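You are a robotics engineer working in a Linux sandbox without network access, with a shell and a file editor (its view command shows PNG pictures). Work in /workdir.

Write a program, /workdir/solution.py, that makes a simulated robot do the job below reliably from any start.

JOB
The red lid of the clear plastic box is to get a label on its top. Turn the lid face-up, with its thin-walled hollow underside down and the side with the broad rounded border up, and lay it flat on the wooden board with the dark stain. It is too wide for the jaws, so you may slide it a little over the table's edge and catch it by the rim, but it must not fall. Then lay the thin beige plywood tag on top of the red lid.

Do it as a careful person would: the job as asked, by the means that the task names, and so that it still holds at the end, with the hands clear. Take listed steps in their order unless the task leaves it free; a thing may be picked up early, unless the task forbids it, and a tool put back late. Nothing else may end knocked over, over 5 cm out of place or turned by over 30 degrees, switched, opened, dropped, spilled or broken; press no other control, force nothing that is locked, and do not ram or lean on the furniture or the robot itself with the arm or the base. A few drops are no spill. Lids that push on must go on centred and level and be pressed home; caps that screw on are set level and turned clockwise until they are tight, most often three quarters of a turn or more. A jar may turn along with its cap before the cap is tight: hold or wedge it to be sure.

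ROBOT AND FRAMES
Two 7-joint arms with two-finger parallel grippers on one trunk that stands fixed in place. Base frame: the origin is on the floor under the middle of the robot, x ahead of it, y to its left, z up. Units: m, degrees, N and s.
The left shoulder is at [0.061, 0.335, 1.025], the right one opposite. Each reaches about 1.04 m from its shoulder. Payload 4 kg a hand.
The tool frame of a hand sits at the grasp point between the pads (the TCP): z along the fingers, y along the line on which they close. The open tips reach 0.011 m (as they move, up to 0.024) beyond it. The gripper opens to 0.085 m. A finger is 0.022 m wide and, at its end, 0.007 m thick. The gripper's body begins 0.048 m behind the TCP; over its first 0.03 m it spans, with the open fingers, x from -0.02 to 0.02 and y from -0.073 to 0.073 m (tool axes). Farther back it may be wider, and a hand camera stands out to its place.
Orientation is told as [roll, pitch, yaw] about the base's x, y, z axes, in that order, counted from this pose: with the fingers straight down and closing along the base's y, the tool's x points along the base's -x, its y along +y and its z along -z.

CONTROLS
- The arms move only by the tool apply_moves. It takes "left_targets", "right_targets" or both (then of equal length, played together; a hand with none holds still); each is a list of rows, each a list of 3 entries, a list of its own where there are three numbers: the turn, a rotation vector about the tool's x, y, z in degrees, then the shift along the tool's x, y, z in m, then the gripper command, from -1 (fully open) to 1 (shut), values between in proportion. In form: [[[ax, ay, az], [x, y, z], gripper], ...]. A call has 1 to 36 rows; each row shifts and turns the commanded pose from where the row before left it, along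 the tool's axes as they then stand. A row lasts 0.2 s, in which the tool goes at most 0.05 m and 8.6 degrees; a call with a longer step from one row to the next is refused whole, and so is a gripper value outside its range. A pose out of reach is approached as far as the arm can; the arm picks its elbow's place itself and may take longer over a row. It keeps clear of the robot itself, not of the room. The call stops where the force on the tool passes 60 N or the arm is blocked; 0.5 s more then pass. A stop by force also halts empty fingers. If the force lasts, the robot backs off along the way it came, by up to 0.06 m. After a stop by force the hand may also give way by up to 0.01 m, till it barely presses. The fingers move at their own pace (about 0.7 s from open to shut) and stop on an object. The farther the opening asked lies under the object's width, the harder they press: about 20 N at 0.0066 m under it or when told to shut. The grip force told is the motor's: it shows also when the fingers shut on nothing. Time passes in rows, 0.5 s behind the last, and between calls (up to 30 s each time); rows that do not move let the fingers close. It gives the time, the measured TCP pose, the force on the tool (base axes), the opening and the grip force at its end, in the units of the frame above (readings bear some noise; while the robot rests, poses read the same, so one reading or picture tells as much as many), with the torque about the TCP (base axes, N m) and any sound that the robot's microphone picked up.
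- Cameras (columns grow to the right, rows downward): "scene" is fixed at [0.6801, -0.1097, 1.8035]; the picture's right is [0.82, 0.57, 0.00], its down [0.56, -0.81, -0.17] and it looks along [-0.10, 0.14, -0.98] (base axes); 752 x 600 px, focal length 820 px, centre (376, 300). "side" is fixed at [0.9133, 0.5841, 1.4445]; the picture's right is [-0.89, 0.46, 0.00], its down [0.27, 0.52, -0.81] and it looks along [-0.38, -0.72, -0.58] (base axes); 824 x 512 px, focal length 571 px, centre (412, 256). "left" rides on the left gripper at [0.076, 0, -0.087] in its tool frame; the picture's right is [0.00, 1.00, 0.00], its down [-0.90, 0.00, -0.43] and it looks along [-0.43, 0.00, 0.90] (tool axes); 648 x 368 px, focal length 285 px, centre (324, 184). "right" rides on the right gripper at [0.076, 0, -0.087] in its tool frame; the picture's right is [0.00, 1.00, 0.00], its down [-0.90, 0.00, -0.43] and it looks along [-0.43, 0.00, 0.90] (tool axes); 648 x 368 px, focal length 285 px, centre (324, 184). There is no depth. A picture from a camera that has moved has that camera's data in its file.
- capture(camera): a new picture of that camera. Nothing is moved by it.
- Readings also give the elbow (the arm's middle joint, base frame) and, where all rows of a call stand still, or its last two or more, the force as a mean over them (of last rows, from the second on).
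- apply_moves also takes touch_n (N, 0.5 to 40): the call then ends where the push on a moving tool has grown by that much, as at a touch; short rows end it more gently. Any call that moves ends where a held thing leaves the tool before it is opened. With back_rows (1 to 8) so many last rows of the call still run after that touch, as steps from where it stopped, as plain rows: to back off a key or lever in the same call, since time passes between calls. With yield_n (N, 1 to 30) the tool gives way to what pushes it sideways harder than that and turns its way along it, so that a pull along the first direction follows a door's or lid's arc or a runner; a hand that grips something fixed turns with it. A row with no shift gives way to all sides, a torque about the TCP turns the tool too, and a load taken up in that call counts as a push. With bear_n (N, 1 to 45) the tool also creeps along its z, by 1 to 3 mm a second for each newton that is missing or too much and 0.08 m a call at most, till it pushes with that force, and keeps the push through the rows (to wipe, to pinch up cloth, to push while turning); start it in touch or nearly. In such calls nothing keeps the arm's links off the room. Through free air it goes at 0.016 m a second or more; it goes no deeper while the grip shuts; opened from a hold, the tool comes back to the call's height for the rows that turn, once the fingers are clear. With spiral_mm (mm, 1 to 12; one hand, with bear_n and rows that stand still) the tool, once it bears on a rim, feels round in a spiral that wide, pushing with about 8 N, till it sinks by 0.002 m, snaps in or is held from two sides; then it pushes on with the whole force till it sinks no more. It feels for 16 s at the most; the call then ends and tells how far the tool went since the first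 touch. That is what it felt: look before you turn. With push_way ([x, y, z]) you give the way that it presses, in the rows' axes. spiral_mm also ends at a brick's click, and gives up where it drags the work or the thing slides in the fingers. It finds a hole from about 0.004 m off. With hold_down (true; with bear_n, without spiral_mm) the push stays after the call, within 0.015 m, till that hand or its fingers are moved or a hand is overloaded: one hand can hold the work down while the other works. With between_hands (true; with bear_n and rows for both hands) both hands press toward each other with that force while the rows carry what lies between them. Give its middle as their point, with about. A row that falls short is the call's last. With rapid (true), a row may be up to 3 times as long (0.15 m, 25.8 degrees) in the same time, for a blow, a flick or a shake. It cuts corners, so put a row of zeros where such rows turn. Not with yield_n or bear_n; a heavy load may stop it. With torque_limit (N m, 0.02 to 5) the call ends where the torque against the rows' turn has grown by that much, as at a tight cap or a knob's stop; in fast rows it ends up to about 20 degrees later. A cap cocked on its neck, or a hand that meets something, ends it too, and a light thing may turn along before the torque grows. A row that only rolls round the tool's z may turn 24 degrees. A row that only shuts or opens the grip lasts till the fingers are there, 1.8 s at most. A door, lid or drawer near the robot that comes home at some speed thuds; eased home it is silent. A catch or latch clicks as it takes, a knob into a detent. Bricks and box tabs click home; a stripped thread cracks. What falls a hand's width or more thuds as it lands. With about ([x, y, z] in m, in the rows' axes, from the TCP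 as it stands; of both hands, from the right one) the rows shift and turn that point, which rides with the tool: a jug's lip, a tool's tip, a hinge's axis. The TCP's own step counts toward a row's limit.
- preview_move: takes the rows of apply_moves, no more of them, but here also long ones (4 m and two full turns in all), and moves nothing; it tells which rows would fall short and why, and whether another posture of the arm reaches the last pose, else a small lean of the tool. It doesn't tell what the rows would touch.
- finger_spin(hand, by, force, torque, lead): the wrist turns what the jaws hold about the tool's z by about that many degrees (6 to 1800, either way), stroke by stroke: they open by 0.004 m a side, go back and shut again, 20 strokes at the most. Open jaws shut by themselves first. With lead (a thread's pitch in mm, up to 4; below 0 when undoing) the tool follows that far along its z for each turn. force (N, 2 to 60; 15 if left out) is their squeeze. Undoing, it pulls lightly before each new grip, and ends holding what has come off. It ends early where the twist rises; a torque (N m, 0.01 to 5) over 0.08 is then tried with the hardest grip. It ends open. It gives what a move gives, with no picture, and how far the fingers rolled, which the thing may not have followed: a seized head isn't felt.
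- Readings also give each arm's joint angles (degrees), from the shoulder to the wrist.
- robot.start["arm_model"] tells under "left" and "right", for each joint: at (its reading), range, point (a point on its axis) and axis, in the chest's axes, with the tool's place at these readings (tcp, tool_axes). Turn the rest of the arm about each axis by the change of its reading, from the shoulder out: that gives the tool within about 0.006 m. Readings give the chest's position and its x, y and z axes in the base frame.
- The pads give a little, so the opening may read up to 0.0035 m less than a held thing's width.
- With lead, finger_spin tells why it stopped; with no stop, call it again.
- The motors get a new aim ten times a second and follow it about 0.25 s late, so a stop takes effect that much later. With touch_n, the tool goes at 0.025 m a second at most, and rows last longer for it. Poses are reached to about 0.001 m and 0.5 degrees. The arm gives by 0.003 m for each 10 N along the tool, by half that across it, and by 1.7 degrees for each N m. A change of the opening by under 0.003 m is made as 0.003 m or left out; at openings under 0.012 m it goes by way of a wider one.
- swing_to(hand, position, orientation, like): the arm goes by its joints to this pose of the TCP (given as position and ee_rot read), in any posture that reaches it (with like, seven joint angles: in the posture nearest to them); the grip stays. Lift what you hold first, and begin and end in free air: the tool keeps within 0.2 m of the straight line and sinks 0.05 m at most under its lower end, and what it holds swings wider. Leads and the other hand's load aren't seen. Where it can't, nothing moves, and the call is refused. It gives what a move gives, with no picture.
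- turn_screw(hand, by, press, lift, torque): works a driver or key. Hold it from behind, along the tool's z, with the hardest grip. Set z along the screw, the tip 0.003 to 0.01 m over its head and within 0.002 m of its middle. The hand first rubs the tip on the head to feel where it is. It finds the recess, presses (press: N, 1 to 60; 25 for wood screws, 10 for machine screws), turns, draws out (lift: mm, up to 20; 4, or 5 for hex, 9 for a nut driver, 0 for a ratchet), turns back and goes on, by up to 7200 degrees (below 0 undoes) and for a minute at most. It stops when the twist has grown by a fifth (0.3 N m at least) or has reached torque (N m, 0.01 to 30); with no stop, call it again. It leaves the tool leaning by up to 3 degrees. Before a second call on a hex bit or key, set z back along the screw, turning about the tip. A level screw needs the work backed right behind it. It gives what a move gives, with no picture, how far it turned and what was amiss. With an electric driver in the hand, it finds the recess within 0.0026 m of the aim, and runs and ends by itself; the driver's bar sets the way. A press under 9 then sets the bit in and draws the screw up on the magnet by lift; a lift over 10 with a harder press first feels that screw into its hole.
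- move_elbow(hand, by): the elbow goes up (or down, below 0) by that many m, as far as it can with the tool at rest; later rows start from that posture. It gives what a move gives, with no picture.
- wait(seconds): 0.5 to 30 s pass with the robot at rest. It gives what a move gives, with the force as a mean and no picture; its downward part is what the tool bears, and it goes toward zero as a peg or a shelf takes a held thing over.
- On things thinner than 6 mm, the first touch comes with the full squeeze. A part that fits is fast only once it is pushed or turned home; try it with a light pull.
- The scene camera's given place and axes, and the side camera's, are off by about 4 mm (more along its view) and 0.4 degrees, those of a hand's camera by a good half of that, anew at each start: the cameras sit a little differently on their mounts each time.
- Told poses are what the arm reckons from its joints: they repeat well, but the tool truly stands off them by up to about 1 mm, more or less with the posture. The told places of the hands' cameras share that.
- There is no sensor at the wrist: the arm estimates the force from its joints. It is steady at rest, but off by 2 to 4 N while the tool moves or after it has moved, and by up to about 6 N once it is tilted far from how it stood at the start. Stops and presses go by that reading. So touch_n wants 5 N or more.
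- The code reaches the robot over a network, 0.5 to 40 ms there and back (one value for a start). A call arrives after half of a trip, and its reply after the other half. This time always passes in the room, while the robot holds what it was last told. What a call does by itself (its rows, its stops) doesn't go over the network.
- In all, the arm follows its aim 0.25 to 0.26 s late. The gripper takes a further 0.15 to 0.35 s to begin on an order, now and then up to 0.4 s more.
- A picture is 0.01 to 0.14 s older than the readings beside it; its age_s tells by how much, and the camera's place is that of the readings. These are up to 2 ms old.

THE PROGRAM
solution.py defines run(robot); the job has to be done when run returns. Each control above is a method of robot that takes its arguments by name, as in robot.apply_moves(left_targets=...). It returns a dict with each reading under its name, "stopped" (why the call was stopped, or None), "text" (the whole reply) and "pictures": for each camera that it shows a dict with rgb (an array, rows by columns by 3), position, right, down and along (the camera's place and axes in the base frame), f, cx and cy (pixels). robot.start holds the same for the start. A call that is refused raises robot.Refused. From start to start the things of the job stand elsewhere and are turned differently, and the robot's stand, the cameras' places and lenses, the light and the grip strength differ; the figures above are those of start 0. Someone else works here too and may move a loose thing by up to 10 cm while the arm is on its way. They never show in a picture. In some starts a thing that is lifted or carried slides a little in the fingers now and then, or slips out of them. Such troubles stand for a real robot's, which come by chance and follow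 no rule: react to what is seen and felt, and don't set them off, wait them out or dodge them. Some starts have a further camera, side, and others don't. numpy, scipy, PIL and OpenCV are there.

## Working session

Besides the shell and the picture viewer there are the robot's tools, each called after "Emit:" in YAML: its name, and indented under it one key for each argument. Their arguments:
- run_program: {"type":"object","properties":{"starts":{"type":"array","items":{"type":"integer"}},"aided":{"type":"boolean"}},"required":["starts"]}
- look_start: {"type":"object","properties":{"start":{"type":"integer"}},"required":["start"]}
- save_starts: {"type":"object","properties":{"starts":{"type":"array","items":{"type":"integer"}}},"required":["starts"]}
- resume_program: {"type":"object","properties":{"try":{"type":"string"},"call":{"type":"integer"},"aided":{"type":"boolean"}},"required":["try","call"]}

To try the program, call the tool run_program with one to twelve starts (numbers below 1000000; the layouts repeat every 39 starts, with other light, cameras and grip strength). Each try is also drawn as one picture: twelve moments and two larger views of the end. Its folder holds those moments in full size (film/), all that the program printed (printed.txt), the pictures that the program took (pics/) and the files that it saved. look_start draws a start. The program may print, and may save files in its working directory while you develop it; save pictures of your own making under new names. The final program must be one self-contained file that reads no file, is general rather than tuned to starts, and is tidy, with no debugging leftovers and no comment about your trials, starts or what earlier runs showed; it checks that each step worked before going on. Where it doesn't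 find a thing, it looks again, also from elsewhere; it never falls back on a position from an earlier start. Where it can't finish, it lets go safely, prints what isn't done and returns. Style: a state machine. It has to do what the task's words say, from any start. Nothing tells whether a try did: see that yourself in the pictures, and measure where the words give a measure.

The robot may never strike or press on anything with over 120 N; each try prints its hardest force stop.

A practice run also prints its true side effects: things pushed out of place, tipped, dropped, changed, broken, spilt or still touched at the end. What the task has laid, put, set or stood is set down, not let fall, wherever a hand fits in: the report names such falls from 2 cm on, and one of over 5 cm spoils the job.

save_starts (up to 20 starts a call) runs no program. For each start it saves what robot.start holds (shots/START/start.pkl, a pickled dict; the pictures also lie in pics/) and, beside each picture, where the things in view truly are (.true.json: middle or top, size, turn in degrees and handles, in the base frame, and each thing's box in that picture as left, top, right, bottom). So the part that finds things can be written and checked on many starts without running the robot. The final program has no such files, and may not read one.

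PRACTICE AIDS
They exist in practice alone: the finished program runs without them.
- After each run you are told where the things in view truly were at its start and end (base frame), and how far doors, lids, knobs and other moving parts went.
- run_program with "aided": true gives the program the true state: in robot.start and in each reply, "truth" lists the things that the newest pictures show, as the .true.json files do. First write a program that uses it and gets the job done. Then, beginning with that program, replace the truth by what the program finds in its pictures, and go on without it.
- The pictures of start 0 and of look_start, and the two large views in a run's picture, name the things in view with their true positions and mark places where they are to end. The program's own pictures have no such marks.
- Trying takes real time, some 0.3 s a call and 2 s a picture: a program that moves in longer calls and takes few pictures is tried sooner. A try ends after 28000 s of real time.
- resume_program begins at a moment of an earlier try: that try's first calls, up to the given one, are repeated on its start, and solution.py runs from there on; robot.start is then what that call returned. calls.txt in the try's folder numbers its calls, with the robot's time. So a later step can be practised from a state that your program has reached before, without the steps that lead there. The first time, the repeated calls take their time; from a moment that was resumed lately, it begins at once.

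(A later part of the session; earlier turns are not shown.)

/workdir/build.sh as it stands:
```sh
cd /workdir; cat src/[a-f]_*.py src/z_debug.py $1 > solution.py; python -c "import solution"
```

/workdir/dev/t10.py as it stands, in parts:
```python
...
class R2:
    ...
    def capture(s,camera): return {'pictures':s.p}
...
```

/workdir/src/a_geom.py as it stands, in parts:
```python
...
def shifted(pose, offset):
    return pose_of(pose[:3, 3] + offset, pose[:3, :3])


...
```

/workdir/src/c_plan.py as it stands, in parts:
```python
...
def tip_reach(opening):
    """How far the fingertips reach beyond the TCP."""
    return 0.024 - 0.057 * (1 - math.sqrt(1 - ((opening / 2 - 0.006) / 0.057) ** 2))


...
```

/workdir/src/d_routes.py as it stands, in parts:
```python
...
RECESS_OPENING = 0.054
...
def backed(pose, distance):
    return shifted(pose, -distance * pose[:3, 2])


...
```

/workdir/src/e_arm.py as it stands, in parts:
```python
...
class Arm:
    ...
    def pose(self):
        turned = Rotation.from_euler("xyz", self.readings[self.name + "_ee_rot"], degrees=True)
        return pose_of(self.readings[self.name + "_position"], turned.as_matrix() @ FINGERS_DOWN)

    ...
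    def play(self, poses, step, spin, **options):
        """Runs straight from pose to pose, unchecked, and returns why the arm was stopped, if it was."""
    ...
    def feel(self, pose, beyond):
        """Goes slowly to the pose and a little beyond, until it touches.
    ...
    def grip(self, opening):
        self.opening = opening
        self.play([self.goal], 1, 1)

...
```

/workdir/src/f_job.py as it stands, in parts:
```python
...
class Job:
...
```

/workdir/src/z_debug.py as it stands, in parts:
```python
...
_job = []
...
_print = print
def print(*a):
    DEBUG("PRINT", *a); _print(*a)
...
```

```bash
cd /workdir; cat src/d_routes.py
```

```text
# ------------------------------------------------------------------ the routes of the job

PINCH_OPENING = 0.030
TAKE_OPENING = 0.050
TAKE_DEPTH = 0.014
RELEASE_OPENING = 0.040
TAG_OPENING = 0.066
TAG_RELEASE_OPENING = 0.056
DRAG_OPENING = 0.020
RECESS_OPENING = 0.054
RECESS_WIDTH = LID.width - 2 * LID_BORDER - 2 * FINGER_THICKNESS
RECESS_GRIP = RECESS_WIDTH + 0.008
LEANS = (0, 10, -10, 20, -20, 30, -30, 40, -40, 48, -48, 56, -56)
HOME_JOINTS = np.array([4.0, 16.0, 0.0, 72.0, 0.0, 92.0, -152.0])


def direction(heading):
    return turn(Z, heading)[:3, 0]


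def turned_about(pose, point, axis, degrees):
    return pose_of(point) @ turn(axis, degrees) @ pose_of(-np.asarray(point)) @ pose


def backed(pose, distance):
    return shifted(pose, -distance * pose[:3, 2])


def tips_at(point, down, closing, lean, opening, depth):
    """The tool pose with the fingertips on the floor at point, leaning from down about the closing line.

    The part of the pads that comes within depth of the floor is centred on the point.
    """
    pose = turn(closing, lean) @ frame([0, 0, 0], down, closing)
    low_side = math.copysign(1, pose[:3, 0] @ down)
    corner = transform(pose, [low_side * FINGER_HALF_WIDTH, 0, tip_reach(opening)])
    slope = math.tan(math.radians(abs(lean))) + 1e-6
    middle = (min(2 * FINGER_HALF_WIDTH * math.cos(math.radians(lean)), depth / slope) - depth * slope) / 2
    return shifted(pose, point - corner + middle * low_side * unit(pose[:3, 0] - down * (pose[:3, 0] @ down)))


def look_routes(side, point, distance):
    """Poses whose camera looks steeply down at the point."""
    routes = []
    for swerve, slant, flip in product((0, 25, -25, 55, -55, 90, -90), (8, 20, 32, 44), (1, -1)):
        ahead = direction(heading_of(point - SHOULDER * [1, side, 1]) + swerve)
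        sight = turn(np.cross(Z, ahead), -slant)[:3, :3] @ -Z
        camera = frame(point - distance * sight, sight, flip * ahead)
        routes.append(Route([camera @ np.linalg.inv(HAND_CAMERA)], slant / 30 + abs(swerve) / 200))
    return routes


def stands_back(side, pose):
    """Whether a hand there is out of the other's way and out of the scene camera's view of the table."""
    return pose[0, 3] < 0.5 and pose[1, 3] * side > 0.09 and pose[2, 3] > 1.06


def park_routes(side):
    routes = look_routes(side, np.array([0.70, 0.17 * side, TABLE]), 0.56)
    return [route for route in routes if stands_back(side, route.poses[0])]


def meeting_pose(taker_side):
    """Where the lid changes hands: its x axis toward the hand that takes it.

    The z axis of a lid in a hand points out of its top face, which here is down.
    """
    return frame([0.60, 0.02 * taker_side, 0.91], -Z, direction(20 * taker_side) * taker_side)


def take_pose(lid, flip):
    """The grip across the lid's thickness, at the end to which its x axis points."""
    position = transform(lid, [LID.length / 2 - TAKE_DEPTH + tip_reach(LID.height), 0, 0])
    return frame(position, -lid[:3, 0], flip * lid[:3, 2])


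def pinch_routes(lid, meeting):
    """Above the wall, at the wall, lifted, carried to the meeting, and clear of the lid again."""
    routes = []
    for yaw, (normal, size), flip, lean in product((0, 180), [(-X, LID.length), (Y, LID.width), (-Y, LID.width)],
                                                   (1, -1), LEANS):
        pose = lid @ turn(X, 180) @ turn(Z, yaw)
        foot = transform(pose, normal * (size - LID_WALL) / 2 + Z * (LID_HOLLOW - LID.height / 2))
        grasp = tips_at(foot, pose[:3, 2], flip * pose[:3, :3] @ normal, lean, PINCH_OPENING, LID_HOLLOW)
        held = np.linalg.inv(grasp) @ pose
        passing = meeting @ np.linalg.inv(held)
        raised = shifted(grasp, 0.07 * Z + 0.04 * level(meeting[:3, 3] - lid[:3, 3]))
        poses = [backed(grasp, 0.06), grasp, shifted(grasp, 0.02 * Z), raised, passing,
                 shifted(passing, 0.03 * Z), shifted(passing, 0.13 * Z)]
        routes.append(Route(poses, abs(lean) / 35 + gap(grasp, passing)[1] / 200 + 0.8 * (size == LID.width), held, 3))
    return routes


def set_down_route(held, support, place, heading):
    """Above the support, the lid's far end on it, the near end lowered, the finger drawn out, and away.

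    As it slides off the finger the lid moves forward a little, so it is set down that much short.
    """
    ahead = direction(heading)
    across = np.cross(Z, ahead)
    middle = transform(place, Z * support.height / 2)
    flat = frame(middle + Z * LID.height / 2 - 0.005 * ahead, Z, -across)
    rim = transform(flat, LID.rim(density=40))
    pivot = middle + ahead * ((rim[support.inset(place, rim) > 0] - middle) @ ahead).max()
    hand = flat @ np.linalg.inv(held)
    seated = turned_about(hand, pivot, across, 18)
    lower = -np.sign(hand[2, 1])
    rest = transform(hand, [0, lower * LID.height / 2, tip_reach(LID.height) - TAKE_DEPTH])
    steep = turn(across, 40) @ hand
    pad = transform(steep, [0, lower * RELEASE_OPENING / 2, tip_reach(RELEASE_OPENING) - TAKE_DEPTH])
    low = shifted(steep, rest + 0.016 * Z - pad)
    poses = [shifted(seated, 0.05 * Z), seated, low, shifted(low, -0.03 * ahead), shifted(low, 0.1 * Z - 0.035 * ahead)]
    skew = abs((heading - heading_of(place[:3, 0]) + 90) % 180 - 90)
    return Route(poses, max((25 - skew) / 25, (skew - 25) / 65), held)


def set_down_routes(held, support, place):
    return [set_down_route(held, support, place, heading) for heading in range(-140, 141, 7)]


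def taking_routes(lid, board):
    """Before the lid's end, around it, rolled over with the camera passing on top, and on to the board."""
    routes = []
    for flip in (1, -1):
        grip = take_pose(lid, flip)
        roll = 90 * np.sign(grip[2, 1])
        poses = [backed(grip, 0.06), grip, grip @ turn(Z, roll), grip @ turn(Z, 2 * roll)]
        routes += [replace(route, poses=poses + route.poses, loaded_from=1)
                   for route in set_down_routes(np.linalg.inv(grip) @ lid, BOARD, board)]
    return routes


def lowering_routes(held, place):
    """Above the place, what is held from above on it, and away; it may be turned on the way."""
    poses = [place @ turn(Z, yaw) @ np.linalg.inv(held) for yaw in range(0, 360, 30)]
    return [Route([shifted(pose, 0.06 * Z), pose, shifted(pose, 0.08 * Z)]) for pose in poses]


def recess_routes(lid, board):
    """Above the face-up lid's recess, in it, lifted, over the board, on it, and away."""
    routes = []
    for flip, lean, skew in product((1, -1), LEANS[:9], (20, -20, 45, -45, 70, -70, 90)):
        floor = transform(lid, Z * (LID.height / 2 - LID_RECESS))
        grasp = tips_at(floor, -lid[:3, 2], flip * lid[:3, 1], lean, RECESS_OPENING, LID_RECESS)
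        held = np.linalg.inv(grasp) @ lid
        for half_turn in (0, 180):
            goal = LID.resting(*board[:2, 3], heading_of(board[:3, 0]) + skew + half_turn, TABLE + BOARD.height)
            laid = goal @ np.linalg.inv(held)
            carry = max(grasp[2, 3], laid[2, 3]) + 0.015
            poses = [backed(grasp, 0.08), grasp, shifted(grasp, (carry - grasp[2, 3]) * Z),
                     shifted(laid, (carry - laid[2, 3]) * Z), laid, backed(laid, 0.08)]
            routes.append(Route(poses, abs(lean) / 30 + gap(grasp, laid)[1] / 90 + abs(skew) / 150, held, 2))
    return routes


def tag_place(lid):
    return lid @ pose_of(Z * (LID.height / 2 - LID_RECESS + TAG.height / 2))


def lay_routes(held, lid):
    """Over the lid's recess with the tag, down in it, and away; lengthwise the tag fits between the borders."""
    routes = []
    for skew, half_turn in product((0, 12, -12, 40, -40, 65, -65, 90), (0, 180)):
        laid = tag_place(lid) @ turn(Z, skew + half_turn) @ np.linalg.inv(held)
        poses = [shifted(laid, 0.06 * Z), laid, shifted(laid, 0.08 * Z)]
        routes.append(Route(poses, min(abs(skew) / 25, 1.8), held, load=TAG))
    return routes


def tag_routes(tag, lid):
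    """Above the tag, around its long edges, lifted, and on to the lid."""
    routes = []
    for flip, lean, along in product((1, -1), LEANS, (0, 0.018, -0.018)):
        foot = transform(tag, [along, 0, -TAG.height / 2])
        grasp = tips_at(foot, -Z, flip * tag[:3, 1], lean, TAG_OPENING, TAG.height)
        poses = [shifted(backed(grasp, 0.03), 0.04 * Z), grasp, shifted(backed(grasp, 0.04), 0.04 * Z)]
        for lay in lay_routes(np.linalg.inv(grasp) @ tag, lid):
            cost = lay.cost + (lean / 40) ** 2 + abs(along) * 40 + gap(grasp, lay.poses[1])[1] / 300
            routes.append(Route(poses + lay.poses, cost))
    return routes


def drag_shifts(places, litter):
    """Ways to draw the tag past the litter toward the table's free middle, the most promising first."""
    tag, rated = places[TAG], []
    for heading, length in product(range(0, 360, 15), (0.06, 0.10, 0.14)):
        way = [shifted(tag, share * length * direction(heading)) for share in np.linspace(0.125, 1, 8)]
        middles = np.array(way)[:, :3, 3]
        space = np.min([-shape.inset(pose, middles) for shape, pose in places.items() if shape is not TAG], 0)
        depth = np.max([TAG.inset(pose, litter) for pose in way], 0)
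        if space[2:].min() > 0.035 and middles[-1, 0] > 0.56:
            far = np.linalg.norm(middles[-1, :2] - [0.66, 0.1])
            swept = math.sqrt(np.clip(depth + 0.008, 0, None).sum())
            rated.append((10 * far + 15 * max(0.09 - space[-1], 0) + 3 * swept, heading, length))
    return [length * direction(heading) for _, heading, length in sorted(rated)]


def drag_routes(side, tag, shift):
    """Above the tag, the fingertips on it, drawn along the table by shift, and lifted.

    The tips slip forward on the tag as they draw it, so they begin near its rear.
    """
    routes = []
    toward = heading_of(tag[:3, 3] - SHOULDER * [1, side, 1])
    for swerve, u, v in product((0, 22, -22, 45, -45), (0, 0.015, -0.015, 0.028, -0.028), (0, 0.015, -0.015)):
        across, point = direction(toward + swerve + 90), transform(tag, [u, v, TAG.height / 2])
        if TAG.inset(tag, point + np.outer([-1, 1], across) * DRAG_OPENING / 2).min() < 0.005:
            continue
        ahead = (point - tag[:3, 3]) @ unit(shift)
        for flip, lean in product((1, -1), (15, 30, 42, 50, 58)):
            press = tips_at(point, -Z, flip * across, -flip * lean, DRAG_OPENING, 0.0)
            poses = [shifted(backed(press, 0.03), 0.04 * Z), press, shifted(press, shift), shifted(press, shift + 0.06 * Z)]
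            routes.append(Route(poses, (lean / 50) ** 2 + 30 * (ahead + 0.03) + abs(swerve) / 200))
    return routes
```

```bash
cd /workdir; cat src/b_vision.py
```

```text
# ------------------------------------------------------------------ vision

MAP_CELL = 0.0025
WORK_AREA = (0.33, 1.08, -0.70, 0.70)
FLAT = (0.01, 0.01, 0.001, 0.3, 0.3, 10)
LOOSE = (0.01, 0.01, 0.015, 12, 12, 10)
BY_WALL = (0.004, 0.005, 0.004, 6, 4, 4)
BY_FACES = (0.007, 0.007, 0.001, 0.4, 0.4, 8)
LID_LEVELS = (0.007, -0.003)     # the band of its wall that shows as the lid's outline
STEEP = 24
LEAST_SUPPORT = {LID: 0.55, BOARD: 0.7, TAG: 0.75, BOX: 0.4}


def ramp(values, low, high):
    return np.clip((values - low) / (high - low), 0, 1)


class View:
    """One picture, with evidence per pixel: 1 shows the thing, -1 does not, 0 may hide it."""

    def __init__(self, picture, on_hand):
        self.position = np.array(picture["position"])
        self.axes = np.array([picture["right"], picture["down"], picture["along"]])
        self.focal = picture["f"]
        self.centre = np.array([picture["cx"], picture["cy"]]) - 0.5
        self.mounting_error = (0.002, 0.004) if on_hand else (0.004, 0.007)
        red, green, blue = cv2.split(cv2.GaussianBlur(picture["rgb"].astype(np.float32), (0, 0), 1.0))
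        self.brightness, sharp_green, _ = cv2.split(picture["rgb"].astype(np.float32))
        hue = (green - blue) / np.maximum(red - blue, 1)
        saturation = (red - blue) / np.maximum(red, 1)
        coloured = ramp(saturation, 0.12, 0.22) * ramp(red - blue, 7, 14)
        lid = ramp(hue, 0.15, 0.09) * ramp(hue, -0.25, -0.12)
        wood = ramp(hue, 0.29, 0.37) * ramp(hue, 0.95, 0.8)
        pale = wood * ramp(green / np.maximum(red, 1), 0.66, 0.73)
        strong = ramp(saturation, 0.2, 0.3)
        off_lid = 1 - cv2.dilate(cv2.erode(coloured * lid, np.ones((5, 5))), np.ones((11, 11)))
        self.evidence = {
            LID: coloured * (2 * lid - 1),
            BOARD: coloured * (1 - lid) * (wood * (1 - 0.7 * pale) * strong - (1 - wood) * off_lid),
            TAG: coloured * (wood * (1.2 + 0.8 * pale) - 1) * np.maximum(strong, 1 - wood),
            JAR: 2 * pale * ramp(saturation, 0.3, 0.4) - 1,
            BOX: ramp(saturation, 0.35, 0.22) * ramp(red, 45, 70) - strong * coloured,
        }
        self.contrast = {LID: self.brightness - 1.5 * sharp_green, BOARD: sharp_green, TAG: sharp_green,
                         BOX: self.evidence[BOX]}

    def project(self, points):
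        local = (points - self.position) @ self.axes.T
        depth = local[..., 2:]
        return np.where(depth > 0.02, self.centre + self.focal * local[..., :2] / np.maximum(depth, 0.02), -1e4)

    def aim_error(self, point):
        """By how many pixels the camera's mounting may displace the point."""
        offset, angle = self.mounting_error
        return self.focal * math.hypot(offset / np.linalg.norm(point - self.position), angle)

    def sample(self, image, pixels):
        places = pixels.reshape(-1, *pixels.shape[-2:]).astype(np.float32)
        return cv2.remap(image, places, None, cv2.INTER_LINEAR).reshape(pixels.shape[:-1])

    def hide(self, shape, pose, kinds):
        """Marks where a known thing stands, so that it is not taken for one of these kinds."""
        corners = np.vstack([shape.outline(z * shape.height / 2, 0.008) for z in (-1, 1)])
        pixels = self.project(transform(pose, corners))
        if pixels.min() > -1e4:
            for kind in kinds:
                cv2.fillConvexPoly(self.evidence[kind], cv2.convexHull(pixels.astype(np.int32)), 0)


def map_grid(area, height):
    xs, ys = np.meshgrid(np.arange(area[0], area[1], MAP_CELL), np.arange(area[2], area[3], MAP_CELL))
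    return np.stack([xs, ys, np.full_like(xs, height)], -1)


def search(shape, views, height, area=WORK_AREA, count=3):
    """The best (score, x, y, yaw) for the shape's outline on a level plane; 2 is a perfect score."""
    grid = map_grid(area, height)
    total, weight = 0, 0.02
    for view in views:
        pixels = view.project(grid)
        rays = grid - view.position
        steepness = (rays[..., 2] ** 2 / (rays ** 2).sum(-1)).astype(np.float32)
        evidence = view.sample(view.evidence[shape], pixels)
        total = total + steepness * evidence
        weight = weight + steepness * np.abs(evidence)
    chart = (total / weight).astype(np.float32)
    reach = (math.hypot(shape.length, shape.width) / 2 // MAP_CELL + 7) * MAP_CELL
    patch = map_grid([-reach, reach + MAP_CELL / 2] * 2, 0.0)
    yaws = np.arange(0, 180, 7.5) if shape.length > shape.width else [0.0]
    scores = []
    for yaw in yaws:
        inset = shape.inset(turn(Z, yaw), patch)
        inside = (inset > 0) * np.where(inset < 0.015, 1.0, 0.4)
        around = (inset < 0) & (inset > -0.012)
        kernel = inside / inside.sum() - around / around.sum()
        scores.append(cv2.filter2D(chart, -1, kernel.astype(np.float32), borderType=cv2.BORDER_CONSTANT))
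    best, best_yaw = np.max(scores, 0), np.argmax(scores, 0)
    found = []
    for _ in range(count):
        row, column = np.unravel_index(best.argmax(), best.shape)
        found.append((float(best[row, column]), *grid[row, column, :2], yaws[best_yaw[row, column]]))
        cv2.circle(best, (int(column), int(row)), int(shape.width / 2 / MAP_CELL), -2, -1)
    return found


def silhouette(shape, pose, view):
    """Points spread over the shape's outline as seen, with their outward normals in the picture."""
    levels = LID_LEVELS if shape is LID else (shape.height / 2, -shape.height / 2)
    corners = np.vstack([shape.outline(z * np.sign(pose[2, 2])) for z in levels])
    pixels = view.project(transform(pose, corners))
    if pixels.min() <= -1e4:
        return np.zeros((0, 3)), np.zeros((0, 2))
    hull = cv2.convexHull(pixels.astype(np.float32), returnPoints=False).ravel()
    hull = np.append(hull, hull[0])
    edges = np.diff(pixels[hull], axis=0)
    lengths = np.linalg.norm(edges, axis=1) + 1e-9
    ends = np.cumsum(lengths)
    along = (np.arange(96) + 0.5) / 96 * ends[-1]
    index = np.searchsorted(ends, along)
    share = ((ends[index] - along) / lengths[index])[:, None]
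    points = corners[hull[index]] * share + corners[hull[index + 1]] * (1 - share)
    normals = edges[index][:, ::-1] * [1, -1] / lengths[index, None]
    if shape is LID:
        off_tabs = np.abs(points[:, 1]) > 0.027
        points, normals = points[off_tabs], normals[off_tabs]
    return transform(pose, points), normals


def find_edges(view, shape, pixels, normals, reach):
    """How far along each normal the thing's edge lies, whether there is one, and whether one could show."""
    band = 4
    steps = np.arange(-reach - band, reach + band) + 0.5
    profile = view.sample(view.evidence[shape], pixels[:, None] + normals[:, None] * steps[:, None])
    sums = np.pad(np.cumsum(profile, 1), ((0, 0), (1, 0)))
    drop = (2 * sums[:, band:-band] - sums[:, :-2 * band] - sums[:, 2 * band:]) / band
    rough = (drop - 0.3 * np.abs(np.arange(-reach, reach + 1)) / reach).argmax(1) - reach
    fine = np.arange(-4.5, 2.1, 0.5)
    line = pixels[:, None] + normals[:, None] * (rough[:, None] + fine)[..., None]
    contrast = sum(view.sample(view.contrast[shape], line + aside * normals[:, None, ::-1] * [1, -1]) for aside in (-1, 0, 1))
    fall = contrast[:, :-3] - contrast[:, 3:]
    fall = np.maximum(fall - 0.6 * fall.max(1, keepdims=True), 0) + 1e-6
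    offset = rough + fall @ (fine[:-3] + 0.75) / fall.sum(1)
    visible = np.abs(profile[:, reach:reach + 2 * band]).mean(1) > 0.6
    return offset, drop.max(1) > 1.15, visible


@dataclass
class Sighting:
    pose: np.ndarray
    support: float      # the share of the visible outline at which an edge was found
    seen: float         # the same share of the whole outline, in the view that shows most


def fit(shape, views, start, freedom):
    """Moves the shape from start until its outline lies on the edges in all views.

    freedom holds the expected errors of start: along and about its own x, y, z.
    Each camera may be aimed a little off and may swell outlines, which is solved for as well.
    """
    flaws = [[view.aim_error(start[:3, 3])] * 2 + [0.7] for view in views]
    spread = np.concatenate([freedom[:3], np.radians(freedom[3:]), *flaws])
    state = np.zeros(len(spread))

    def posed(values):
        return start @ pose_of(values[:3], cv2.Rodrigues(values[3:6].copy())[0])

    for millimetres in (16, 16, 10, 10, 6, 6, 4, 4, 4):
        pose = posed(state)
        normal_matrix, gradient = np.diag(spread ** -2.0), -state / spread ** 2
        matched, visible_count = [0], 1e-9
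        for number, view in enumerate(views):
            points, normals = silhouette(shape, pose, view)
            if not len(points):
                continue
            scale = max(1.0, 0.001 * view.focal / np.linalg.norm(pose[:3, 3] - view.position))
            reach = round(scale * millimetres)
            aim, swell = slice(6 + 3 * number, 8 + 3 * number), 8 + 3 * number
            pixels = view.project(points)
            offset, found, visible = find_edges(view, shape, pixels + state[aim] + state[swell] * normals,
                                                normals, reach)
            slopes = np.stack([((view.project(points + 1e-4 * axis) - pixels) * normals).sum(1) / 1e-4
                               for axis in (X, Y, Z)], 1)
            jacobian = np.zeros((len(points), len(state)))
            jacobian[:, :3], jacobian[:, aim], jacobian[:, swell] = slopes @ start[:3, :3], normals, 1
            jacobian[:, 3:6] = np.cross(points - pose[:3, 3], slopes) @ start[:3, :3]
            weights = 0.25 * found / (1 + (offset / (0.35 * reach)) ** 2) ** 2
            normal_matrix += jacobian.T @ (jacobian * weights[:, None])
            gradient += jacobian.T @ (weights * offset)
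            matched.append((found & (np.abs(offset) < 2 * scale)).mean())
            visible_count += (visible | found).mean()
        state += np.linalg.solve(normal_matrix, gradient)
    return Sighting(posed(state), sum(matched) / visible_count, max(matched))


def track(shape, views, pose, freedom=FLAT):
    """The thing's pose if it is still about where it was, else None."""
    sighting = fit(shape, views, pose, freedom)
    return sighting.pose if sighting.support > 0.5 and sighting.seen > 0.1 else None


def locate(shape, views, expected=None):
    """The pose of the thing that looks most like the shape, or None. The lid may lie at a slant.

    Near a pose where the thing is expected, a small part of its outline is enough.
    """
    if expected is None:
        area, floor, starts = WORK_AREA, TABLE, []
        least_score, least_seen = 0.6, 0.45
    else:
        area = np.repeat(expected[:2, 3], 2) + [-0.22, 0.22, -0.22, 0.22]
        floor, starts = expected[2, 3] - shape.height / 2, [expected]
        least_score, least_seen = 0.3, 0.1 if shape is BOARD else 0.3
    found = search(shape, views, floor + min(shape.height, 0.043), area)
    starts += [shape.resting(x, y, yaw, floor) for score, x, y, yaw in found if score > least_score]
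    sightings = [fit(shape, views, start, LOOSE if shape is LID else FLAT) for start in starts]
    if shape is LID and all(sighting.support < 0.8 for sighting in sightings):
        raised = shape.resting(*found[0][1:], TABLE + 0.028)
        sightings += [fit(shape, views, raised @ turn(axis, tilt), LOOSE)
                      for axis, tilt in [(X, 40), (X, -40), (Y, 18), (Y, -18)]]
    DEBUG("locate", shape.name, expected is not None, [(round(g.support, 2), round(g.seen, 2)) for g in sightings])
    sightings = [sighting for sighting in sightings
                 if sighting.support > LEAST_SUPPORT[shape] and sighting.seen > least_seen]
    return max(sightings, key=lambda sighting: sighting.support + sighting.seen).pose if sightings else None


def clutter(view, tag):
    """Points on the table, around the tag, where the view shows other pale things, however small."""
    grid = map_grid(np.repeat(tag[:2, 3], 2) + [-0.26, 0.26, -0.26, 0.26], TABLE)
    points = grid[view.sample(view.evidence[TAG], view.project(grid)) > 0.05]
    for _ in range(3):
        on_tag = TAG.inset(tag, points) > -0.006
        if on_tag.sum() > 0.7 * TAG.length * TAG.width / MAP_CELL ** 2:
            points[:, :2] += tag[:2, 3] - points[on_tag, :2].mean(0)
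    return points[TAG.inset(tag, points) < -0.007]


def shows_hollow(view, lid):
    """Whether, from close by, the lid's edge shows as a thin bright line, as it does on the hollow side alone."""
    rings = np.array([LID.rim(LID.height / 2, -inset, 8) for inset in np.arange(-0.001, 0.0091, 0.0005)])
    rings = rings[:, np.abs(rings[0, :, 1]) > 0.03]
    profile = np.log(view.sample(view.brightness, view.project(transform(lid, rings))) + 10)
    DEBUG("rim contrast", np.median((profile[:-5] - profile[5:]).max(0)))
    return bool(np.median((profile[:-5] - profile[5:]).max(0)) > 0.17)


# ------------------------------------------------------------------ what lies on what

def floor_under(shape, points, places):
    """The height of what the thing would lie on at each of the points."""
    heights = np.full(len(points), TABLE)
    for below in {TAG: (BOARD, LID), LID: (BOARD,)}.get(shape, ()):
        if below in places:
            inset = below.inset(places[below], points)
            top = places[below][2, 3] + below.height / 2 - (below is LID) * (inset > LID_BORDER) * LID_RECESS
            heights = np.where(inset > 0, top, heights)
    return heights


def settled(shape, pose, places):
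    """The pose in which a thing seen at pose has to rest; pictures tell only steep slants reliably."""
    if tilt_of(pose) > STEEP:
        return shifted(pose, (TABLE - transform(pose, shape.outline(-shape.height / 2, -0.002))[:, 2].min()) * Z)
    flat = shape.resting(*pose[:2, 3], heading_of(pose[:3, 0]))
    rim = transform(flat, shape.rim(grow=-0.004))
    plane = np.column_stack([np.ones(len(rim)), rim[:, :2] - flat[:2, 3]])
    height, *slope = linprog([1, 0, 0], -plane, -floor_under(shape, rim, places), bounds=(None, None)).x
    return frame([*flat[:2, 3], height + shape.height / 2], Z - [*slope, 0], flat[:3, 1])
```

```bash
cd /workdir; cat src/c_plan.py; ls runs | tail -20; ls runs/017_start26 runs/017_start26/film; cat dev/lg.sh dev/x_shift.py; sh dev/lg.sh 017_start26 | head -60
```

```text
# ------------------------------------------------------------------ arm model and planning

SHOULDER = np.array([0.06, 0.33, 1.025])
UPPER_ARM, FOREARM, HAND = 0.4208, 0.3143, 0.3095
JOINT_LIMITS = np.array([[-175, 175], [-126, 126], [-175, 175], [14, 145], [-175, 175], [-117, 117], [-175, 175]])
HAND_CAMERA = frame([0.076, 0, -0.087], [-0.43, 0, 0.90], np.array([-0.90, 0, -0.43]))
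TRUNK = Shape("trunk", 0.26, 0.70, 1.15, 0.03)
FULL_OPENING = 0.085
FINGER_HALF_WIDTH = 0.011
FINGER_THICKNESS = 0.007
TRAVEL_HEIGHT = 1.04
PAD_BALLS = 8


def tip_reach(opening):
    """How far the fingertips reach beyond the TCP."""
    return 0.024 - 0.057 * (1 - math.sqrt(1 - ((opening / 2 - 0.006) / 0.057) ** 2))


def hand_balls(opening):
    """Balls (x, y, z, radius) that fill the hand, in the tool frame; the pads come first."""
    tip, half = tip_reach(opening), opening / 2
    balls = [(x, s * (half + 0.0035), tip - 0.004, 0.005) for s in (-1, 1) for x in (-0.007, 0, 0.007)]
    for y, z, radius in [(half + 0.006, tip - 0.02, 0.012), (half + 0.022, tip - 0.052, 0.016), (0.055, -0.063, 0.019)]:
        balls += [(0, -y, z, radius), (0, y, z, radius)]
    balls += [(0, 0, -0.075, 0.035), (0, 0, -HAND, 0.055)] + [(0, 0, z, 0.043) for z in (-0.115, -0.16, -0.21, -0.26)]
    balls += [(0.083, 0, -0.098, 0.024), (0.063, 0.025, -0.152, 0.027), (0.063, -0.025, -0.152, 0.027),
              (-0.04, 0, -0.1, 0.028)]
    return np.array(balls)


def place_balls(poses, balls):
    """Balls given in a moving frame, for each of that frame's poses."""
    centres = balls[:, :3] @ np.swapaxes(poses[..., :3, :3], -1, -2) + poses[..., None, :3, 3]
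    return np.concatenate([centres, np.broadcast_to(balls[:, 3:], centres.shape[:-1] + (1,))], -1)


def forward(side, joints):
    """Tool poses, Jacobians and balls along the forearm, for rows of joint angles."""
    cos, sin = np.cos(np.radians(joints)), np.sin(np.radians(joints))
    x, y, z = (np.tile(axis, (len(joints), 1)) for axis in (X, Y, Z))
    point = np.tile(SHOULDER * [1, side, 1], (len(joints), 1))
    axes, points = [], []
    for index, sense in enumerate([-side, 0, side, 0, side, 0, side]):
        c, s = cos[:, index:index + 1], sin[:, index:index + 1]
        if index == 2:
            point = point + 0.0118 * side * y + UPPER_ARM * z
        if index == 4:
            point = point - 0.0128 * side * y + FOREARM * z
        axes.append(sense * z if sense else y)
        points.append(point)
        if sense:
            x, y = c * x + sense * s * y, c * y - sense * s * x
        else:
            x, z = c * x - s * z, s * x + c * z
    poses = np.tile(np.eye(4), (len(joints), 1, 1))
    poses[:, :3] = np.stack([-x, -y, z, point + HAND * z], -1)
    axes, points = np.stack(axes, 1), np.stack(points, 1)
    jacobians = np.concatenate([np.cross(axes, poses[:, None, :3, 3] - points), axes], 2).transpose(0, 2, 1)
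    forearm = np.full((len(joints), 4, 4), 0.055)
    forearm[..., :3] = points[:, 3:4] + np.array([0, 0.25, 0.5, 0.75])[:, None] * (points[:, 4:5] - points[:, 3:4])
    return poses, jacobians, forearm


def reaches(side, pose):
    distance = np.linalg.norm(pose[:3, 3] - HAND * pose[:3, 2] - SHOULDER * [1, side, 1])
    return 0.26 < distance < UPPER_ARM + FOREARM - 0.01


def postures(side, pose):
    """Joint angles for a tool pose that is in reach: a few places of the elbow, both bends of the wrist."""
    def zyz(m):
        return math.atan2(m[1, 2], m[0, 2]), math.acos(np.clip(m[2, 2], -1, 1)), math.atan2(m[2, 1], -m[2, 0])

    span = pose[:3, 3] - HAND * pose[:3, 2] - SHOULDER * [1, side, 1]
    distance, ahead = np.linalg.norm(span), unit(span)
    up = unit(Z - ahead * ahead[2])
    lift = math.acos((UPPER_ARM ** 2 + distance ** 2 - FOREARM ** 2) / (2 * UPPER_ARM * distance))
    found = []
    for swivel in np.radians([-15, 15, 45]):
        outward = math.cos(swivel) * up + math.sin(swivel) * side * np.cross(up, ahead)
        upper = math.cos(lift) * ahead + math.sin(lift) * outward
        fore = unit(span - UPPER_ARM * upper)
        hinge = np.cross(upper, fore)
        a, b, c = zyz(frame(Z, upper, hinge))
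        d, e, f = zyz(frame(Z, fore, hinge)[:3, :3].T @ pose[:3, :3] * [-1, -1, 1])
        for flip, bend in ((0, e), (math.pi, -e)):
            angles = [-side * a, b, side * c, math.acos(upper @ fore), side * (d + flip), bend, side * (f + flip)]
            found.append((np.degrees(angles) + 180) % 360 - 180)
    return found


def joint_margin(joints):
    return np.minimum(joints - JOINT_LIMITS[:, 0], JOINT_LIMITS[:, 1] - joints).min(-1)


def follow(side, joints, goals):
    """The joint angles that the arm runs through on straight ways to the goals, for a batch of starts."""
    poses = forward(side, joints)[0]
    shifts = goals[:, :3, 3] - poses[:, :3, 3]
    turns = Rotation.from_matrix(goals[:, :3, :3] @ poses[:, :3, :3].transpose(0, 2, 1)).as_rotvec()
    count = 2 + int(max(np.linalg.norm(shifts, axis=1).max() / 0.025, np.linalg.norm(turns, axis=1).max() / 0.09))
    path = []
    for share in np.append(np.arange(1, count) / (count - 1), 1.0):
        now, jacobians, _ = forward(side, joints)
        aim = Rotation.from_rotvec(turns * share).as_matrix() @ poses[:, :3, :3]
        error = np.concatenate([poses[:, :3, 3] + shifts * share - now[:, :3, 3],
                                np.cross(now[:, :3, :3], aim, axis=1).sum(2) / 2], 1)
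        transposed = jacobians.transpose(0, 2, 1)
        step = transposed @ np.linalg.solve(jacobians @ transposed + 1e-5 * np.eye(6), error[..., None])
        joints = joints + np.degrees(step[..., 0])
        path.append(joints)
    return path


@dataclass
class Room:
    """What a hand has to keep clear of."""
    blocks: dict                # Shape: pose
    balls: np.ndarray           # the other arm
    opening: float
    touched: tuple = ()         # shapes that the pads and what they carry may touch

    def clearance(self, poses, forearm=None, load=None):
        """The least gap for each tool pose; load holds the balls of what is carried."""
        balls = place_balls(poses, hand_balls(self.opening))
        body = np.arange(balls.shape[1]) >= PAD_BALLS
        for extra, is_body in ((forearm, True), (load, False)):
            if extra is not None:
                balls, body = np.concatenate([balls, extra], 1), np.append(body, [is_body] * extra.shape[1])
        centres, radii = balls[..., :3], balls[..., 3]
        gaps = np.where(body, centres[..., 2] - TABLE, 1.0)
        for shape, pose in self.blocks.items():
            gaps = np.minimum(gaps, np.where(body | (shape not in self.touched), shape.distance(pose, centres), 1.0))
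        squares = (centres ** 2).sum(-1)[..., None] + (self.balls[:, :3] ** 2).sum(-1) - 2 * centres @ self.balls[:, :3].T
        gaps = np.minimum(gaps, (np.sqrt(np.abs(squares)) - self.balls[:, 3]).min(-1))
        return (gaps - radii).min(1)


@dataclass
class Route:
    """Tool poses that are passed in straight lines."""
    poses: list
    cost: float = 0.0
    held: np.ndarray = None     # the pose, in the tool frame, of what is carried
    loaded_from: int = 0        # it is carried from this pose on
    load: Shape = LID
    joints: np.ndarray = None   # set by planning, where the arm has to swing to the route's start


def aloft(side, pose):
    """The pose raised to travel height, and drawn toward the shoulder where reach demands it."""
    pose = shifted(pose, max(0.0, TRAVEL_HEIGHT - pose[2, 3]) * Z)
    span = pose[:3, 3] - HAND * pose[:3, 2] - SHOULDER * [1, side, 1]
    allowed = math.sqrt(max(0.69 ** 2 - span[2] ** 2, 0.04))
    return shifted(pose, -level(span) * max(0.0, math.hypot(span[0], span[1]) - allowed))


def rate(side, room, routes, starts, leads, via=None):
    """The penalty of each route for coming near joint limits and obstacles; infinite where it can't be run.

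    The arm begins at the joint angles starts, which it swings to from via, and passes the poses leads first.
    """
    joints = np.array(starts)
    radius = routes[0].load.height / 2
    edge = np.column_stack([routes[0].load.outline(0, -radius)[::3], np.full(10, radius)])
    load = None if routes[0].held is None else place_balls(np.array([route.held for route in routes]), edge)
    margin, clearance = np.full(len(routes), 90.0), np.ones(len(routes))

    def check(path, loaded, spare):
        for angles in path:
            poses, _, forearm = forward(side, angles)
            carried = None
            if loaded and load is not None:
                carried = np.concatenate([load[..., :3] @ poses[:, :3, :3].transpose(0, 2, 1) + poses[:, None, :3, 3],
                                          load[..., 3:]], -1)
            np.minimum(clearance, room.clearance(poses, forearm, carried) - spare, out=clearance)

    if via is not None:
        check([via + (joints - via) * share for share in np.linspace(0.1, 1, 10)], not routes[0].loaded_from, 0.03)
    goals = np.array([lead + route.poses for lead, route in zip(leads, routes)])
    for index in range(goals.shape[1]):
        path = follow(side, joints, goals[:, index])
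        joints = path[-1]
        margin = np.minimum(margin, joint_margin(np.array(path)).min(0))
        loaded = not routes[0].loaded_from or index - len(leads[0]) > routes[0].loaded_from
        check(path[:-1], loaded, 0.0)
    penalty = 2 * ramp(margin, 22, 5) ** 2 + 3 * ramp(clearance, 0.018, 0.002) ** 2
    return np.where((margin > 5) & (clearance > 0.002), penalty, np.inf)


def plan(side, joints, routes, room, direct=False):
    """The best of the routes, or None. Unless direct, the arm gets to its start by way of travel height."""
    routes = [route for route in routes if all(reaches(side, pose) for pose in route.poses)]
    if not routes:
        return None
    poses = np.array([route.poses for route in routes])
    gaps = room.clearance(poses.reshape(-1, 4, 4)).reshape(len(routes), -1).min(1)
    bounds = np.array([route.cost for route in routes]) + 3 * ramp(gaps, 0.018, 0.002) ** 2
    order = [index for index in np.argsort(bounds, kind="stable") if gaps[index] > 0.002][:480]
    raised = aloft(side, forward(side, joints[None])[0][0])
    raised_joints = follow(side, joints[None], raised[None])[-1]
    best, lowest = None, np.inf
    for first in range(0, len(order), 40):
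        if bounds[order[first]] + 0.25 > lowest:
            break
        batch = [routes[index] for index in order[first:first + 40]]
        leads = [[] if direct else [raised, aloft(side, route.poses[0])] for route in batch]
        options = [(route, None) for route in batch]
        penalties = rate(side, room, batch, [joints] * len(batch), leads)
        swings = [] if direct else [(route, angles, lead[1:]) for route, lead in zip(batch, leads)
                                    if reaches(side, lead[1]) for angles in postures(side, lead[1])
                                    if joint_margin(angles) > 8]
        if swings:
            options += [swing[:2] for swing in swings]
            travel = np.abs(np.array([swing[1] for swing in swings]) - raised_joints).max(1)
            penalties = np.append(penalties, 0.15 + travel / 600 + rate(side, room, *zip(*swings), via=raised_joints))
        for (route, angles), penalty in zip(options, penalties):
            if route.cost + penalty < lowest:
                lowest = route.cost + penalty
                best = replace(route, cost=lowest, joints=angles)
    return best

005_start2
006_start2
007_start2
008_start2
009_start2
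010_start2
011_start2
012_start2
013_start2
014_start2
015_start0
015_start1
015_start6
016_start14
016_start22
016_start25
016_start26
016_start31
016_start38
017_start26
runs/017_start26:
calls.txt
cap000.pkl
cap001.pkl
cap002.pkl
cap003.pkl
cap004.pkl
cap005.pkl
cap006.pkl
cap007.pkl
cap008.pkl
cap009.pkl
cap010.pkl
cap011.pkl
cap012.pkl
cap013.pkl
cap014.pkl
cap015.pkl
cap016.pkl
cap017.pkl
cap018.pkl
cap019.pkl
cap020.pkl
cap021.pkl
cap022.pkl
cap023.pkl
cap024.pkl
cap025.pkl
cap026.pkl
cap027.pkl
cap028.pkl
cap029.pkl
cap030.pkl
cap031.pkl
cap032.pkl
cap033.pkl
cap034.pkl
cap035.pkl
cap036.pkl
cap037.pkl
cap038.pkl
cap039.pkl
film
film.png
log.txt
pics
printed.txt
solution.py

runs/017_start26/film:
00_0s.png
01_30s.png
02_50s.png
03_75s.png
04_96s.png
05_113s.png
06_130s.png
07_147s.png
08_161s.png
09_193s.png
10_210s.png
11_235s.png
# compact log
cut -c1-${2:-210} runs/$1/log.txt | grep -v -e " free " -e " jar " -e " box " -e "locate" -e " stop .*changed by as much" -e "view [0-9]* \(left\|right\) ()" -e "view [0-9]* scene ()"

OFF_CENTRE = 0.012
_init = Job.__init__
def _i(self, robot):
    _init(self, robot); self.face_up = None
Job.__init__ = _i
def _stop(self): raise _Abort()
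Job.pick_tag = _stop
T_MAX = 220
 76.2 STATE SURVEY
 76.2   view 0 scene ((lid,(0.607,0.075,0.782),-68,0),(brown,(0.614,0.094,0.767),169,0),(plywo,(0.933,0.011,0.761),-83,0))
 76.2   view 1 left ((lid,(0.607,0.075,0.782),-68,0),(brown,(0.614,0.094,0.767),169,0),(plywo,(0.933,0.011,0.761),-83,0))
 76.2   view 2 right ((lid,(0.607,0.075,0.782),-68,0),(brown,(0.614,0.094,0.767),169,0),(plywo,(0.933,0.011,0.761),-83,0))
 76.2 spot lid [0.6094 0.0732 0.7685 yaw 111.1 tilt 0.0]
 76.2 spot board [0.6161 0.0901 0.7670 yaw -11.5 tilt 0.0]
 76.2 spot lid [0.6078 0.0720 0.7825 yaw 111.3 tilt 0.0]
 84.7 swing left [-1.0, 2.0, -2.0, -1.0, 3.0, 0.0, -2.0]
 86.0   view 3 left ((lid,(0.607,0.075,0.782),-68,0),(brown,(0.614,0.094,0.767),169,0),(plywo,(0.933,0.011,0.761),-83,0))
 89.2 spot lid [0.6052 0.0762 0.7825 yaw 111.6 tilt 0.0]
 89.2 rim contrast -0.00117
 89.2 lid offset [-0.0109, -0.0139]
 89.2 STATE SHIFT_LID
 89.2 costs (0.43,0.94)
 89.2 route left 0.43  [0.6052 0.0762 0.8073 yaw -68.4 tilt 180.0]
 95.6   view 4 left ((lid,(0.607,0.075,0.782),-68,0),(brown,(0.614,0.094,0.767),169,0),(plywo,(0.933,0.011,0.761),-83,0))
 95.6   view 5 scene ((lid,(0.607,0.075,0.782),-68,0),(brown,(0.614,0.094,0.767),169,0),(plywo,(0.933,0.011,0.761),-83,0))
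 95.6 spot lid [0.6055 0.0723 0.7825 yaw 111.6 tilt 0.0]
 95.6   view 6 left ((lid,(0.607,0.075,0.782),-68,0),(brown,(0.614,0.094,0.767),169,0),(plywo,(0.933,0.011,0.761),-83,0))
 95.6   view 7 scene ((lid,(0.607,0.075,0.782),-68,0),(brown,(0.614,0.094,0.767),169,0),(plywo,(0.933,0.011,0.761),-83,0))
 95.6 spot board [0.6117 0.0936 0.7670 yaw -11.4 tilt 0.0]
103.3 touch short -0.0002
105.5 take lid 0.0724 0.4
105.5 PRINT SHIFT_LID: the lid is not in the left hand
105.5 STATE RECOVER
108.2 STATE SURVEY
113.1   view 8 scene ((lid,(0.615,0.077,0.782),-69,0),(brown,(0.614,0.094,0.767),169,0),(plywo,(0.933,0.011,0.761),-83,0))
113.1   view 9 left ((lid,(0.615,0.077,0.782),-69,0),(brown,(0.614,0.094,0.767),169,0),(plywo,(0.933,0.011,0.761),-83,0))
113.1   view 10 right ((lid,(0.615,0.077,0.782),-69,0),(brown,(0.614,0.094,0.767),169,0),(plywo,(0.933,0.011,0.761),-83,0))
113.1 spot lid [0.6196 0.0778 0.7685 yaw 111.0 tilt 0.0]
113.1 spot board [0.6181 0.0927 0.7670 yaw -11.3 tilt 0.0]
113.1 spot lid [0.6169 0.0750 0.7825 yaw 111.0 tilt 0.0]
120.3   view 11 left ((lid,(0.615,0.077,0.782),-69,0),(brown,(0.614,0.094,0.767),169,0),(plywo,(0.933,0.011,0.761),-83,0))
123.8 spot lid [0.6132 0.0754 0.7825 yaw 111.2 tilt 0.0]
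123.8 rim contrast 0.003636
123.8 lid offset [-0.0049, -0.0174]
123.8 STATE SHIFT_LID
123.8 costs (0.44,0.94)
123.8 route left 0.44  [0.6132 0.0754 0.8073 yaw 111.2 tilt 180.0]
129.8   view 12 left ((lid,(0.615,0.077,0.782),-69,0),(brown,(0.614,0.094,0.767),169,0),(plywo,(0.933,0.011,0.761),-83,0))
129.8   view 13 scene ((lid,(0.615,0.077,0.782),-69,0),(brown,(0.614,0.094,0.767),169,0),(plywo,(0.933,0.011,0.761),-83,0))
129.8 spot lid [0.6148 0.0801 0.7825 yaw 111.4 tilt 0.0]
129.8   view 14 left ((lid,(0.615,0.077,0.782),-69,0),(brown,(0.614,0.094,0.767),169,0),(plywo,(0.933,0.011,0.761),-83,0))
129.8   view 15 scene ((lid,(0.615,0.077,0.782),-69,0),(brown,(0.614,0.094,0.767),169,0),(plywo,(0.933,0.011,0.761),-83,0))
129.8 spot board [0.6155 0.0957 0.7670 yaw -11.3 tilt 0.0]
137.6 touch short -0.0001
139.8 take lid 0.0724 0.6
139.8 PRINT SHIFT_LID: the lid is not in the left hand
139.8 STATE RECOVER
142.4 STATE SURVEY
147.0   view 16 scene ((lid,(0.623,0.079,0.782),-69,0),(brown,(0.614,0.094,0.767),169,0),(plywo,(0.933,0.011,0.761),-83,0))
147.0   view 17 left ((lid,(0.623,0.079,0.782),-69,0),(brown,(0.614,0.094,0.767),169,0),(plywo,(0.933,0.011,0.761),-83,0))
147.0   view 18 right ((lid,(0.623,0.079,0.782),-69,0),(brown,(0.614,0.094,0.767),169,0),(plywo,(0.933,0.011,0.761),-83,0))
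147.0 spot board [0.6181 0.0914 0.7670 yaw 168.8 tilt 0.0]
147.0 spot lid [0.6251 0.0758 0.7825 yaw 111.1 tilt 0.0]
151.3   view 19 left ((lid,(0.623,0.079,0.782),-69,0),(brown,(0.614,0.094,0.767),169,0),(plywo,(0.933,0.011,0.761),-83,0))
154.7 spot lid [0.6218 0.0784 0.7825 yaw 111.0 tilt 0.0]
154.7 rim contrast 0.004941
154.7 lid offset [0.0037, -0.013]
154.7 STATE SHIFT_LID
```

View /workdir/runs/017_start26/film.png

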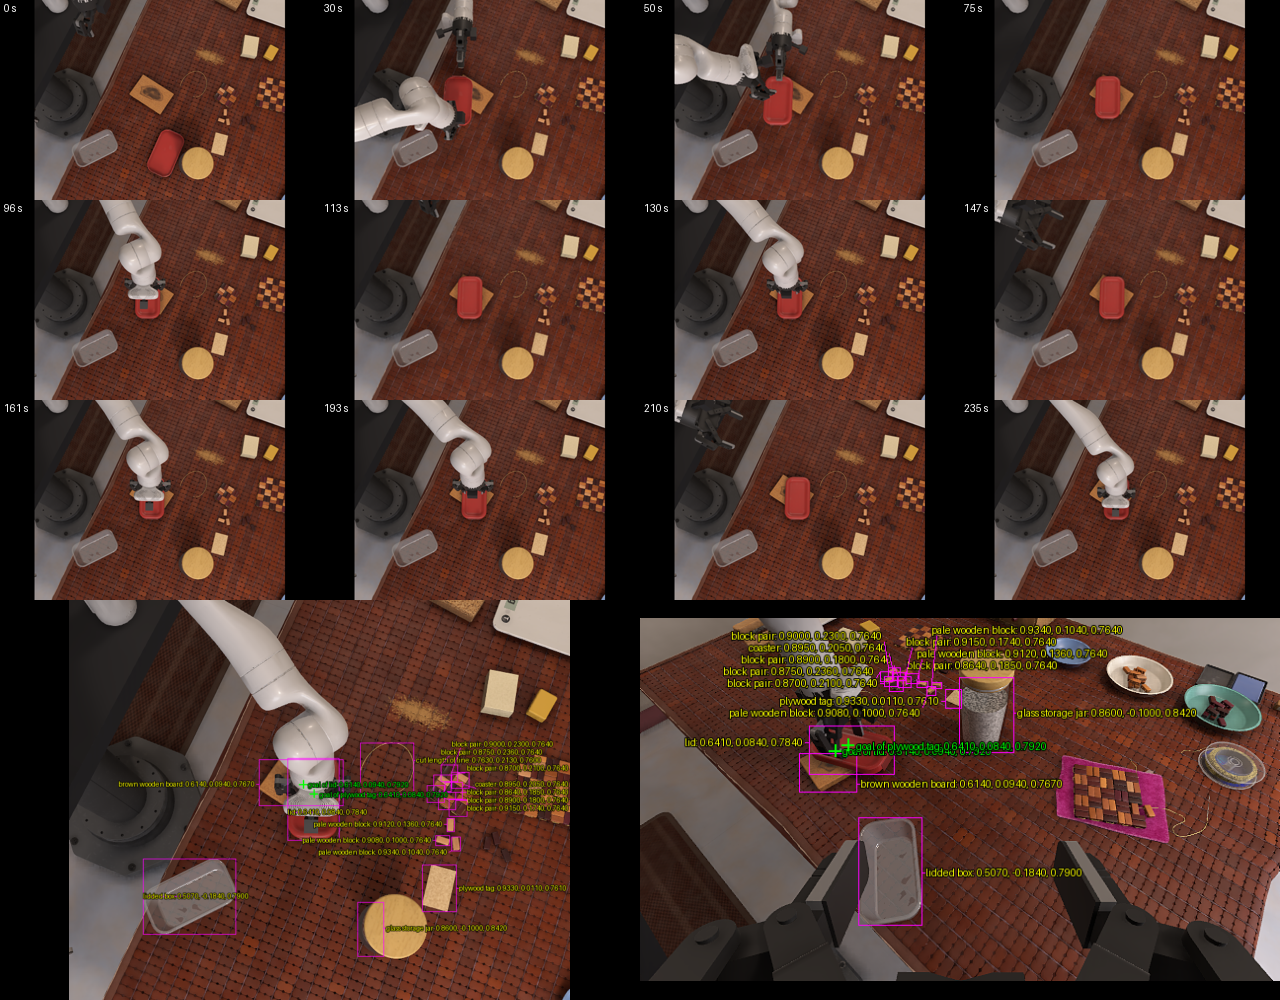

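```bash
cd /workdir; sed -n 38,70p runs/017_start26/calls.txt | cut -c1-260; ls runs/017_start26/pics | head -20; cat runs/017_start26/printed.txt
```

```text
38 75.3 s swing_to
39 76.2 s apply_moves
40 76.2 s capture
41 76.3 s capture
42 76.3 s capture
43 78.2 s apply_moves
44 84.7 s swing_to
45 86.0 s apply_moves
46 86.0 s capture
47 89.2 s apply_moves
48 95.6 s apply_moves
49 95.6 s capture
50 95.6 s capture
51 95.8 s capture
52 95.8 s capture
53 96.9 s apply_moves
54 103.3 s apply_moves
55 104.8 s apply_moves
56 105.5 s apply_moves
57 106.9 s apply_moves
58 108.2 s apply_moves
59 113.1 s apply_moves
60 113.2 s capture
61 113.2 s capture
62 113.2 s capture
63 120.3 s apply_moves
64 120.3 s capture
65 123.8 s apply_moves
66 129.8 s apply_moves
67 129.8 s capture
68 129.8 s capture
69 129.9 s capture
70 129.9 s capture
052_scene.json
052_scene.png
053_left.json
053_left.png
054_right.json
054_right.png
059_left.json
059_left.png
063_left.json
063_left.png
064_scene.json
064_scene.png
065_left.json
065_left.png
066_scene.json
066_scene.png
076_scene.json
076_scene.png
077_left.json
077_left.png
SHIFT_LID: the lid is not in the left hand
SHIFT_LID: the lid is not in the left hand
SHIFT_LID: the lid is not in the left hand
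SHIFT_LID: the lid is not in the left hand
SHIFT_LID: the lid is not in the left hand
ABORTED for time
```

```bash
cd /workdir; cat > dev/x_probe.py <<'EOF'

def run(robot):
    job = Job(robot); _job.append(job)
    arm = job.arms[0]
    def rep(tag, cam="right"):
        r = robot.capture(camera=cam)
        t = r.get("truth", []); t = t["things"] if isinstance(t, dict) else t
        _print(tag, "w %.4f f %.1f" % (arm.width, job.readings["left_grasp_force"]), np.round(arm.pose[:3,3],4), job.readings["left_contact_force"],
          [(x["centre"], x.get("yaw"), x.get("tilt")) for x in t if x["name"]=="lid"])
    arm.opening = RECESS_OPENING
    rep("start")
    g0 = arm.goal
    for o in (0.058, 0.062, 0.066, 0.070, 0.075, 0.085):
        arm.opening = o
        arm.play([backed(g0, -0.0005 + tip_reach(min(o,0.066)) - tip_reach(RECESS_OPENING))], 0.001, 1.0)
        arm.play([arm.goal]*3, 1, 1)
        rep("open %.3f" % o)
    arm.play([shifted(arm.goal, 0.015*Z)], 0.005, 1.0)
    rep("lifted"); robot.capture(camera="left")
    arm.play([shifted(arm.goal, 0.03*Y)], 0.01, 1.0)
    rep("moved")
    arm.play([shifted(arm.goal, -0.01*Y+0.007*X)], 0.01, 1.0)
    rep("moved")
    print(arm.feel(shifted(arm.goal, -0.015*Z), 0.012))
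    rep("down")
    arm.grip(0.054)
    rep("closed")
    arm.play([shifted(arm.goal, 0.05*Z)], 0.01, 1.0)
    rep("away")
EOF
sh build.sh dev/x_probe.py
```

```text
(no output)
```

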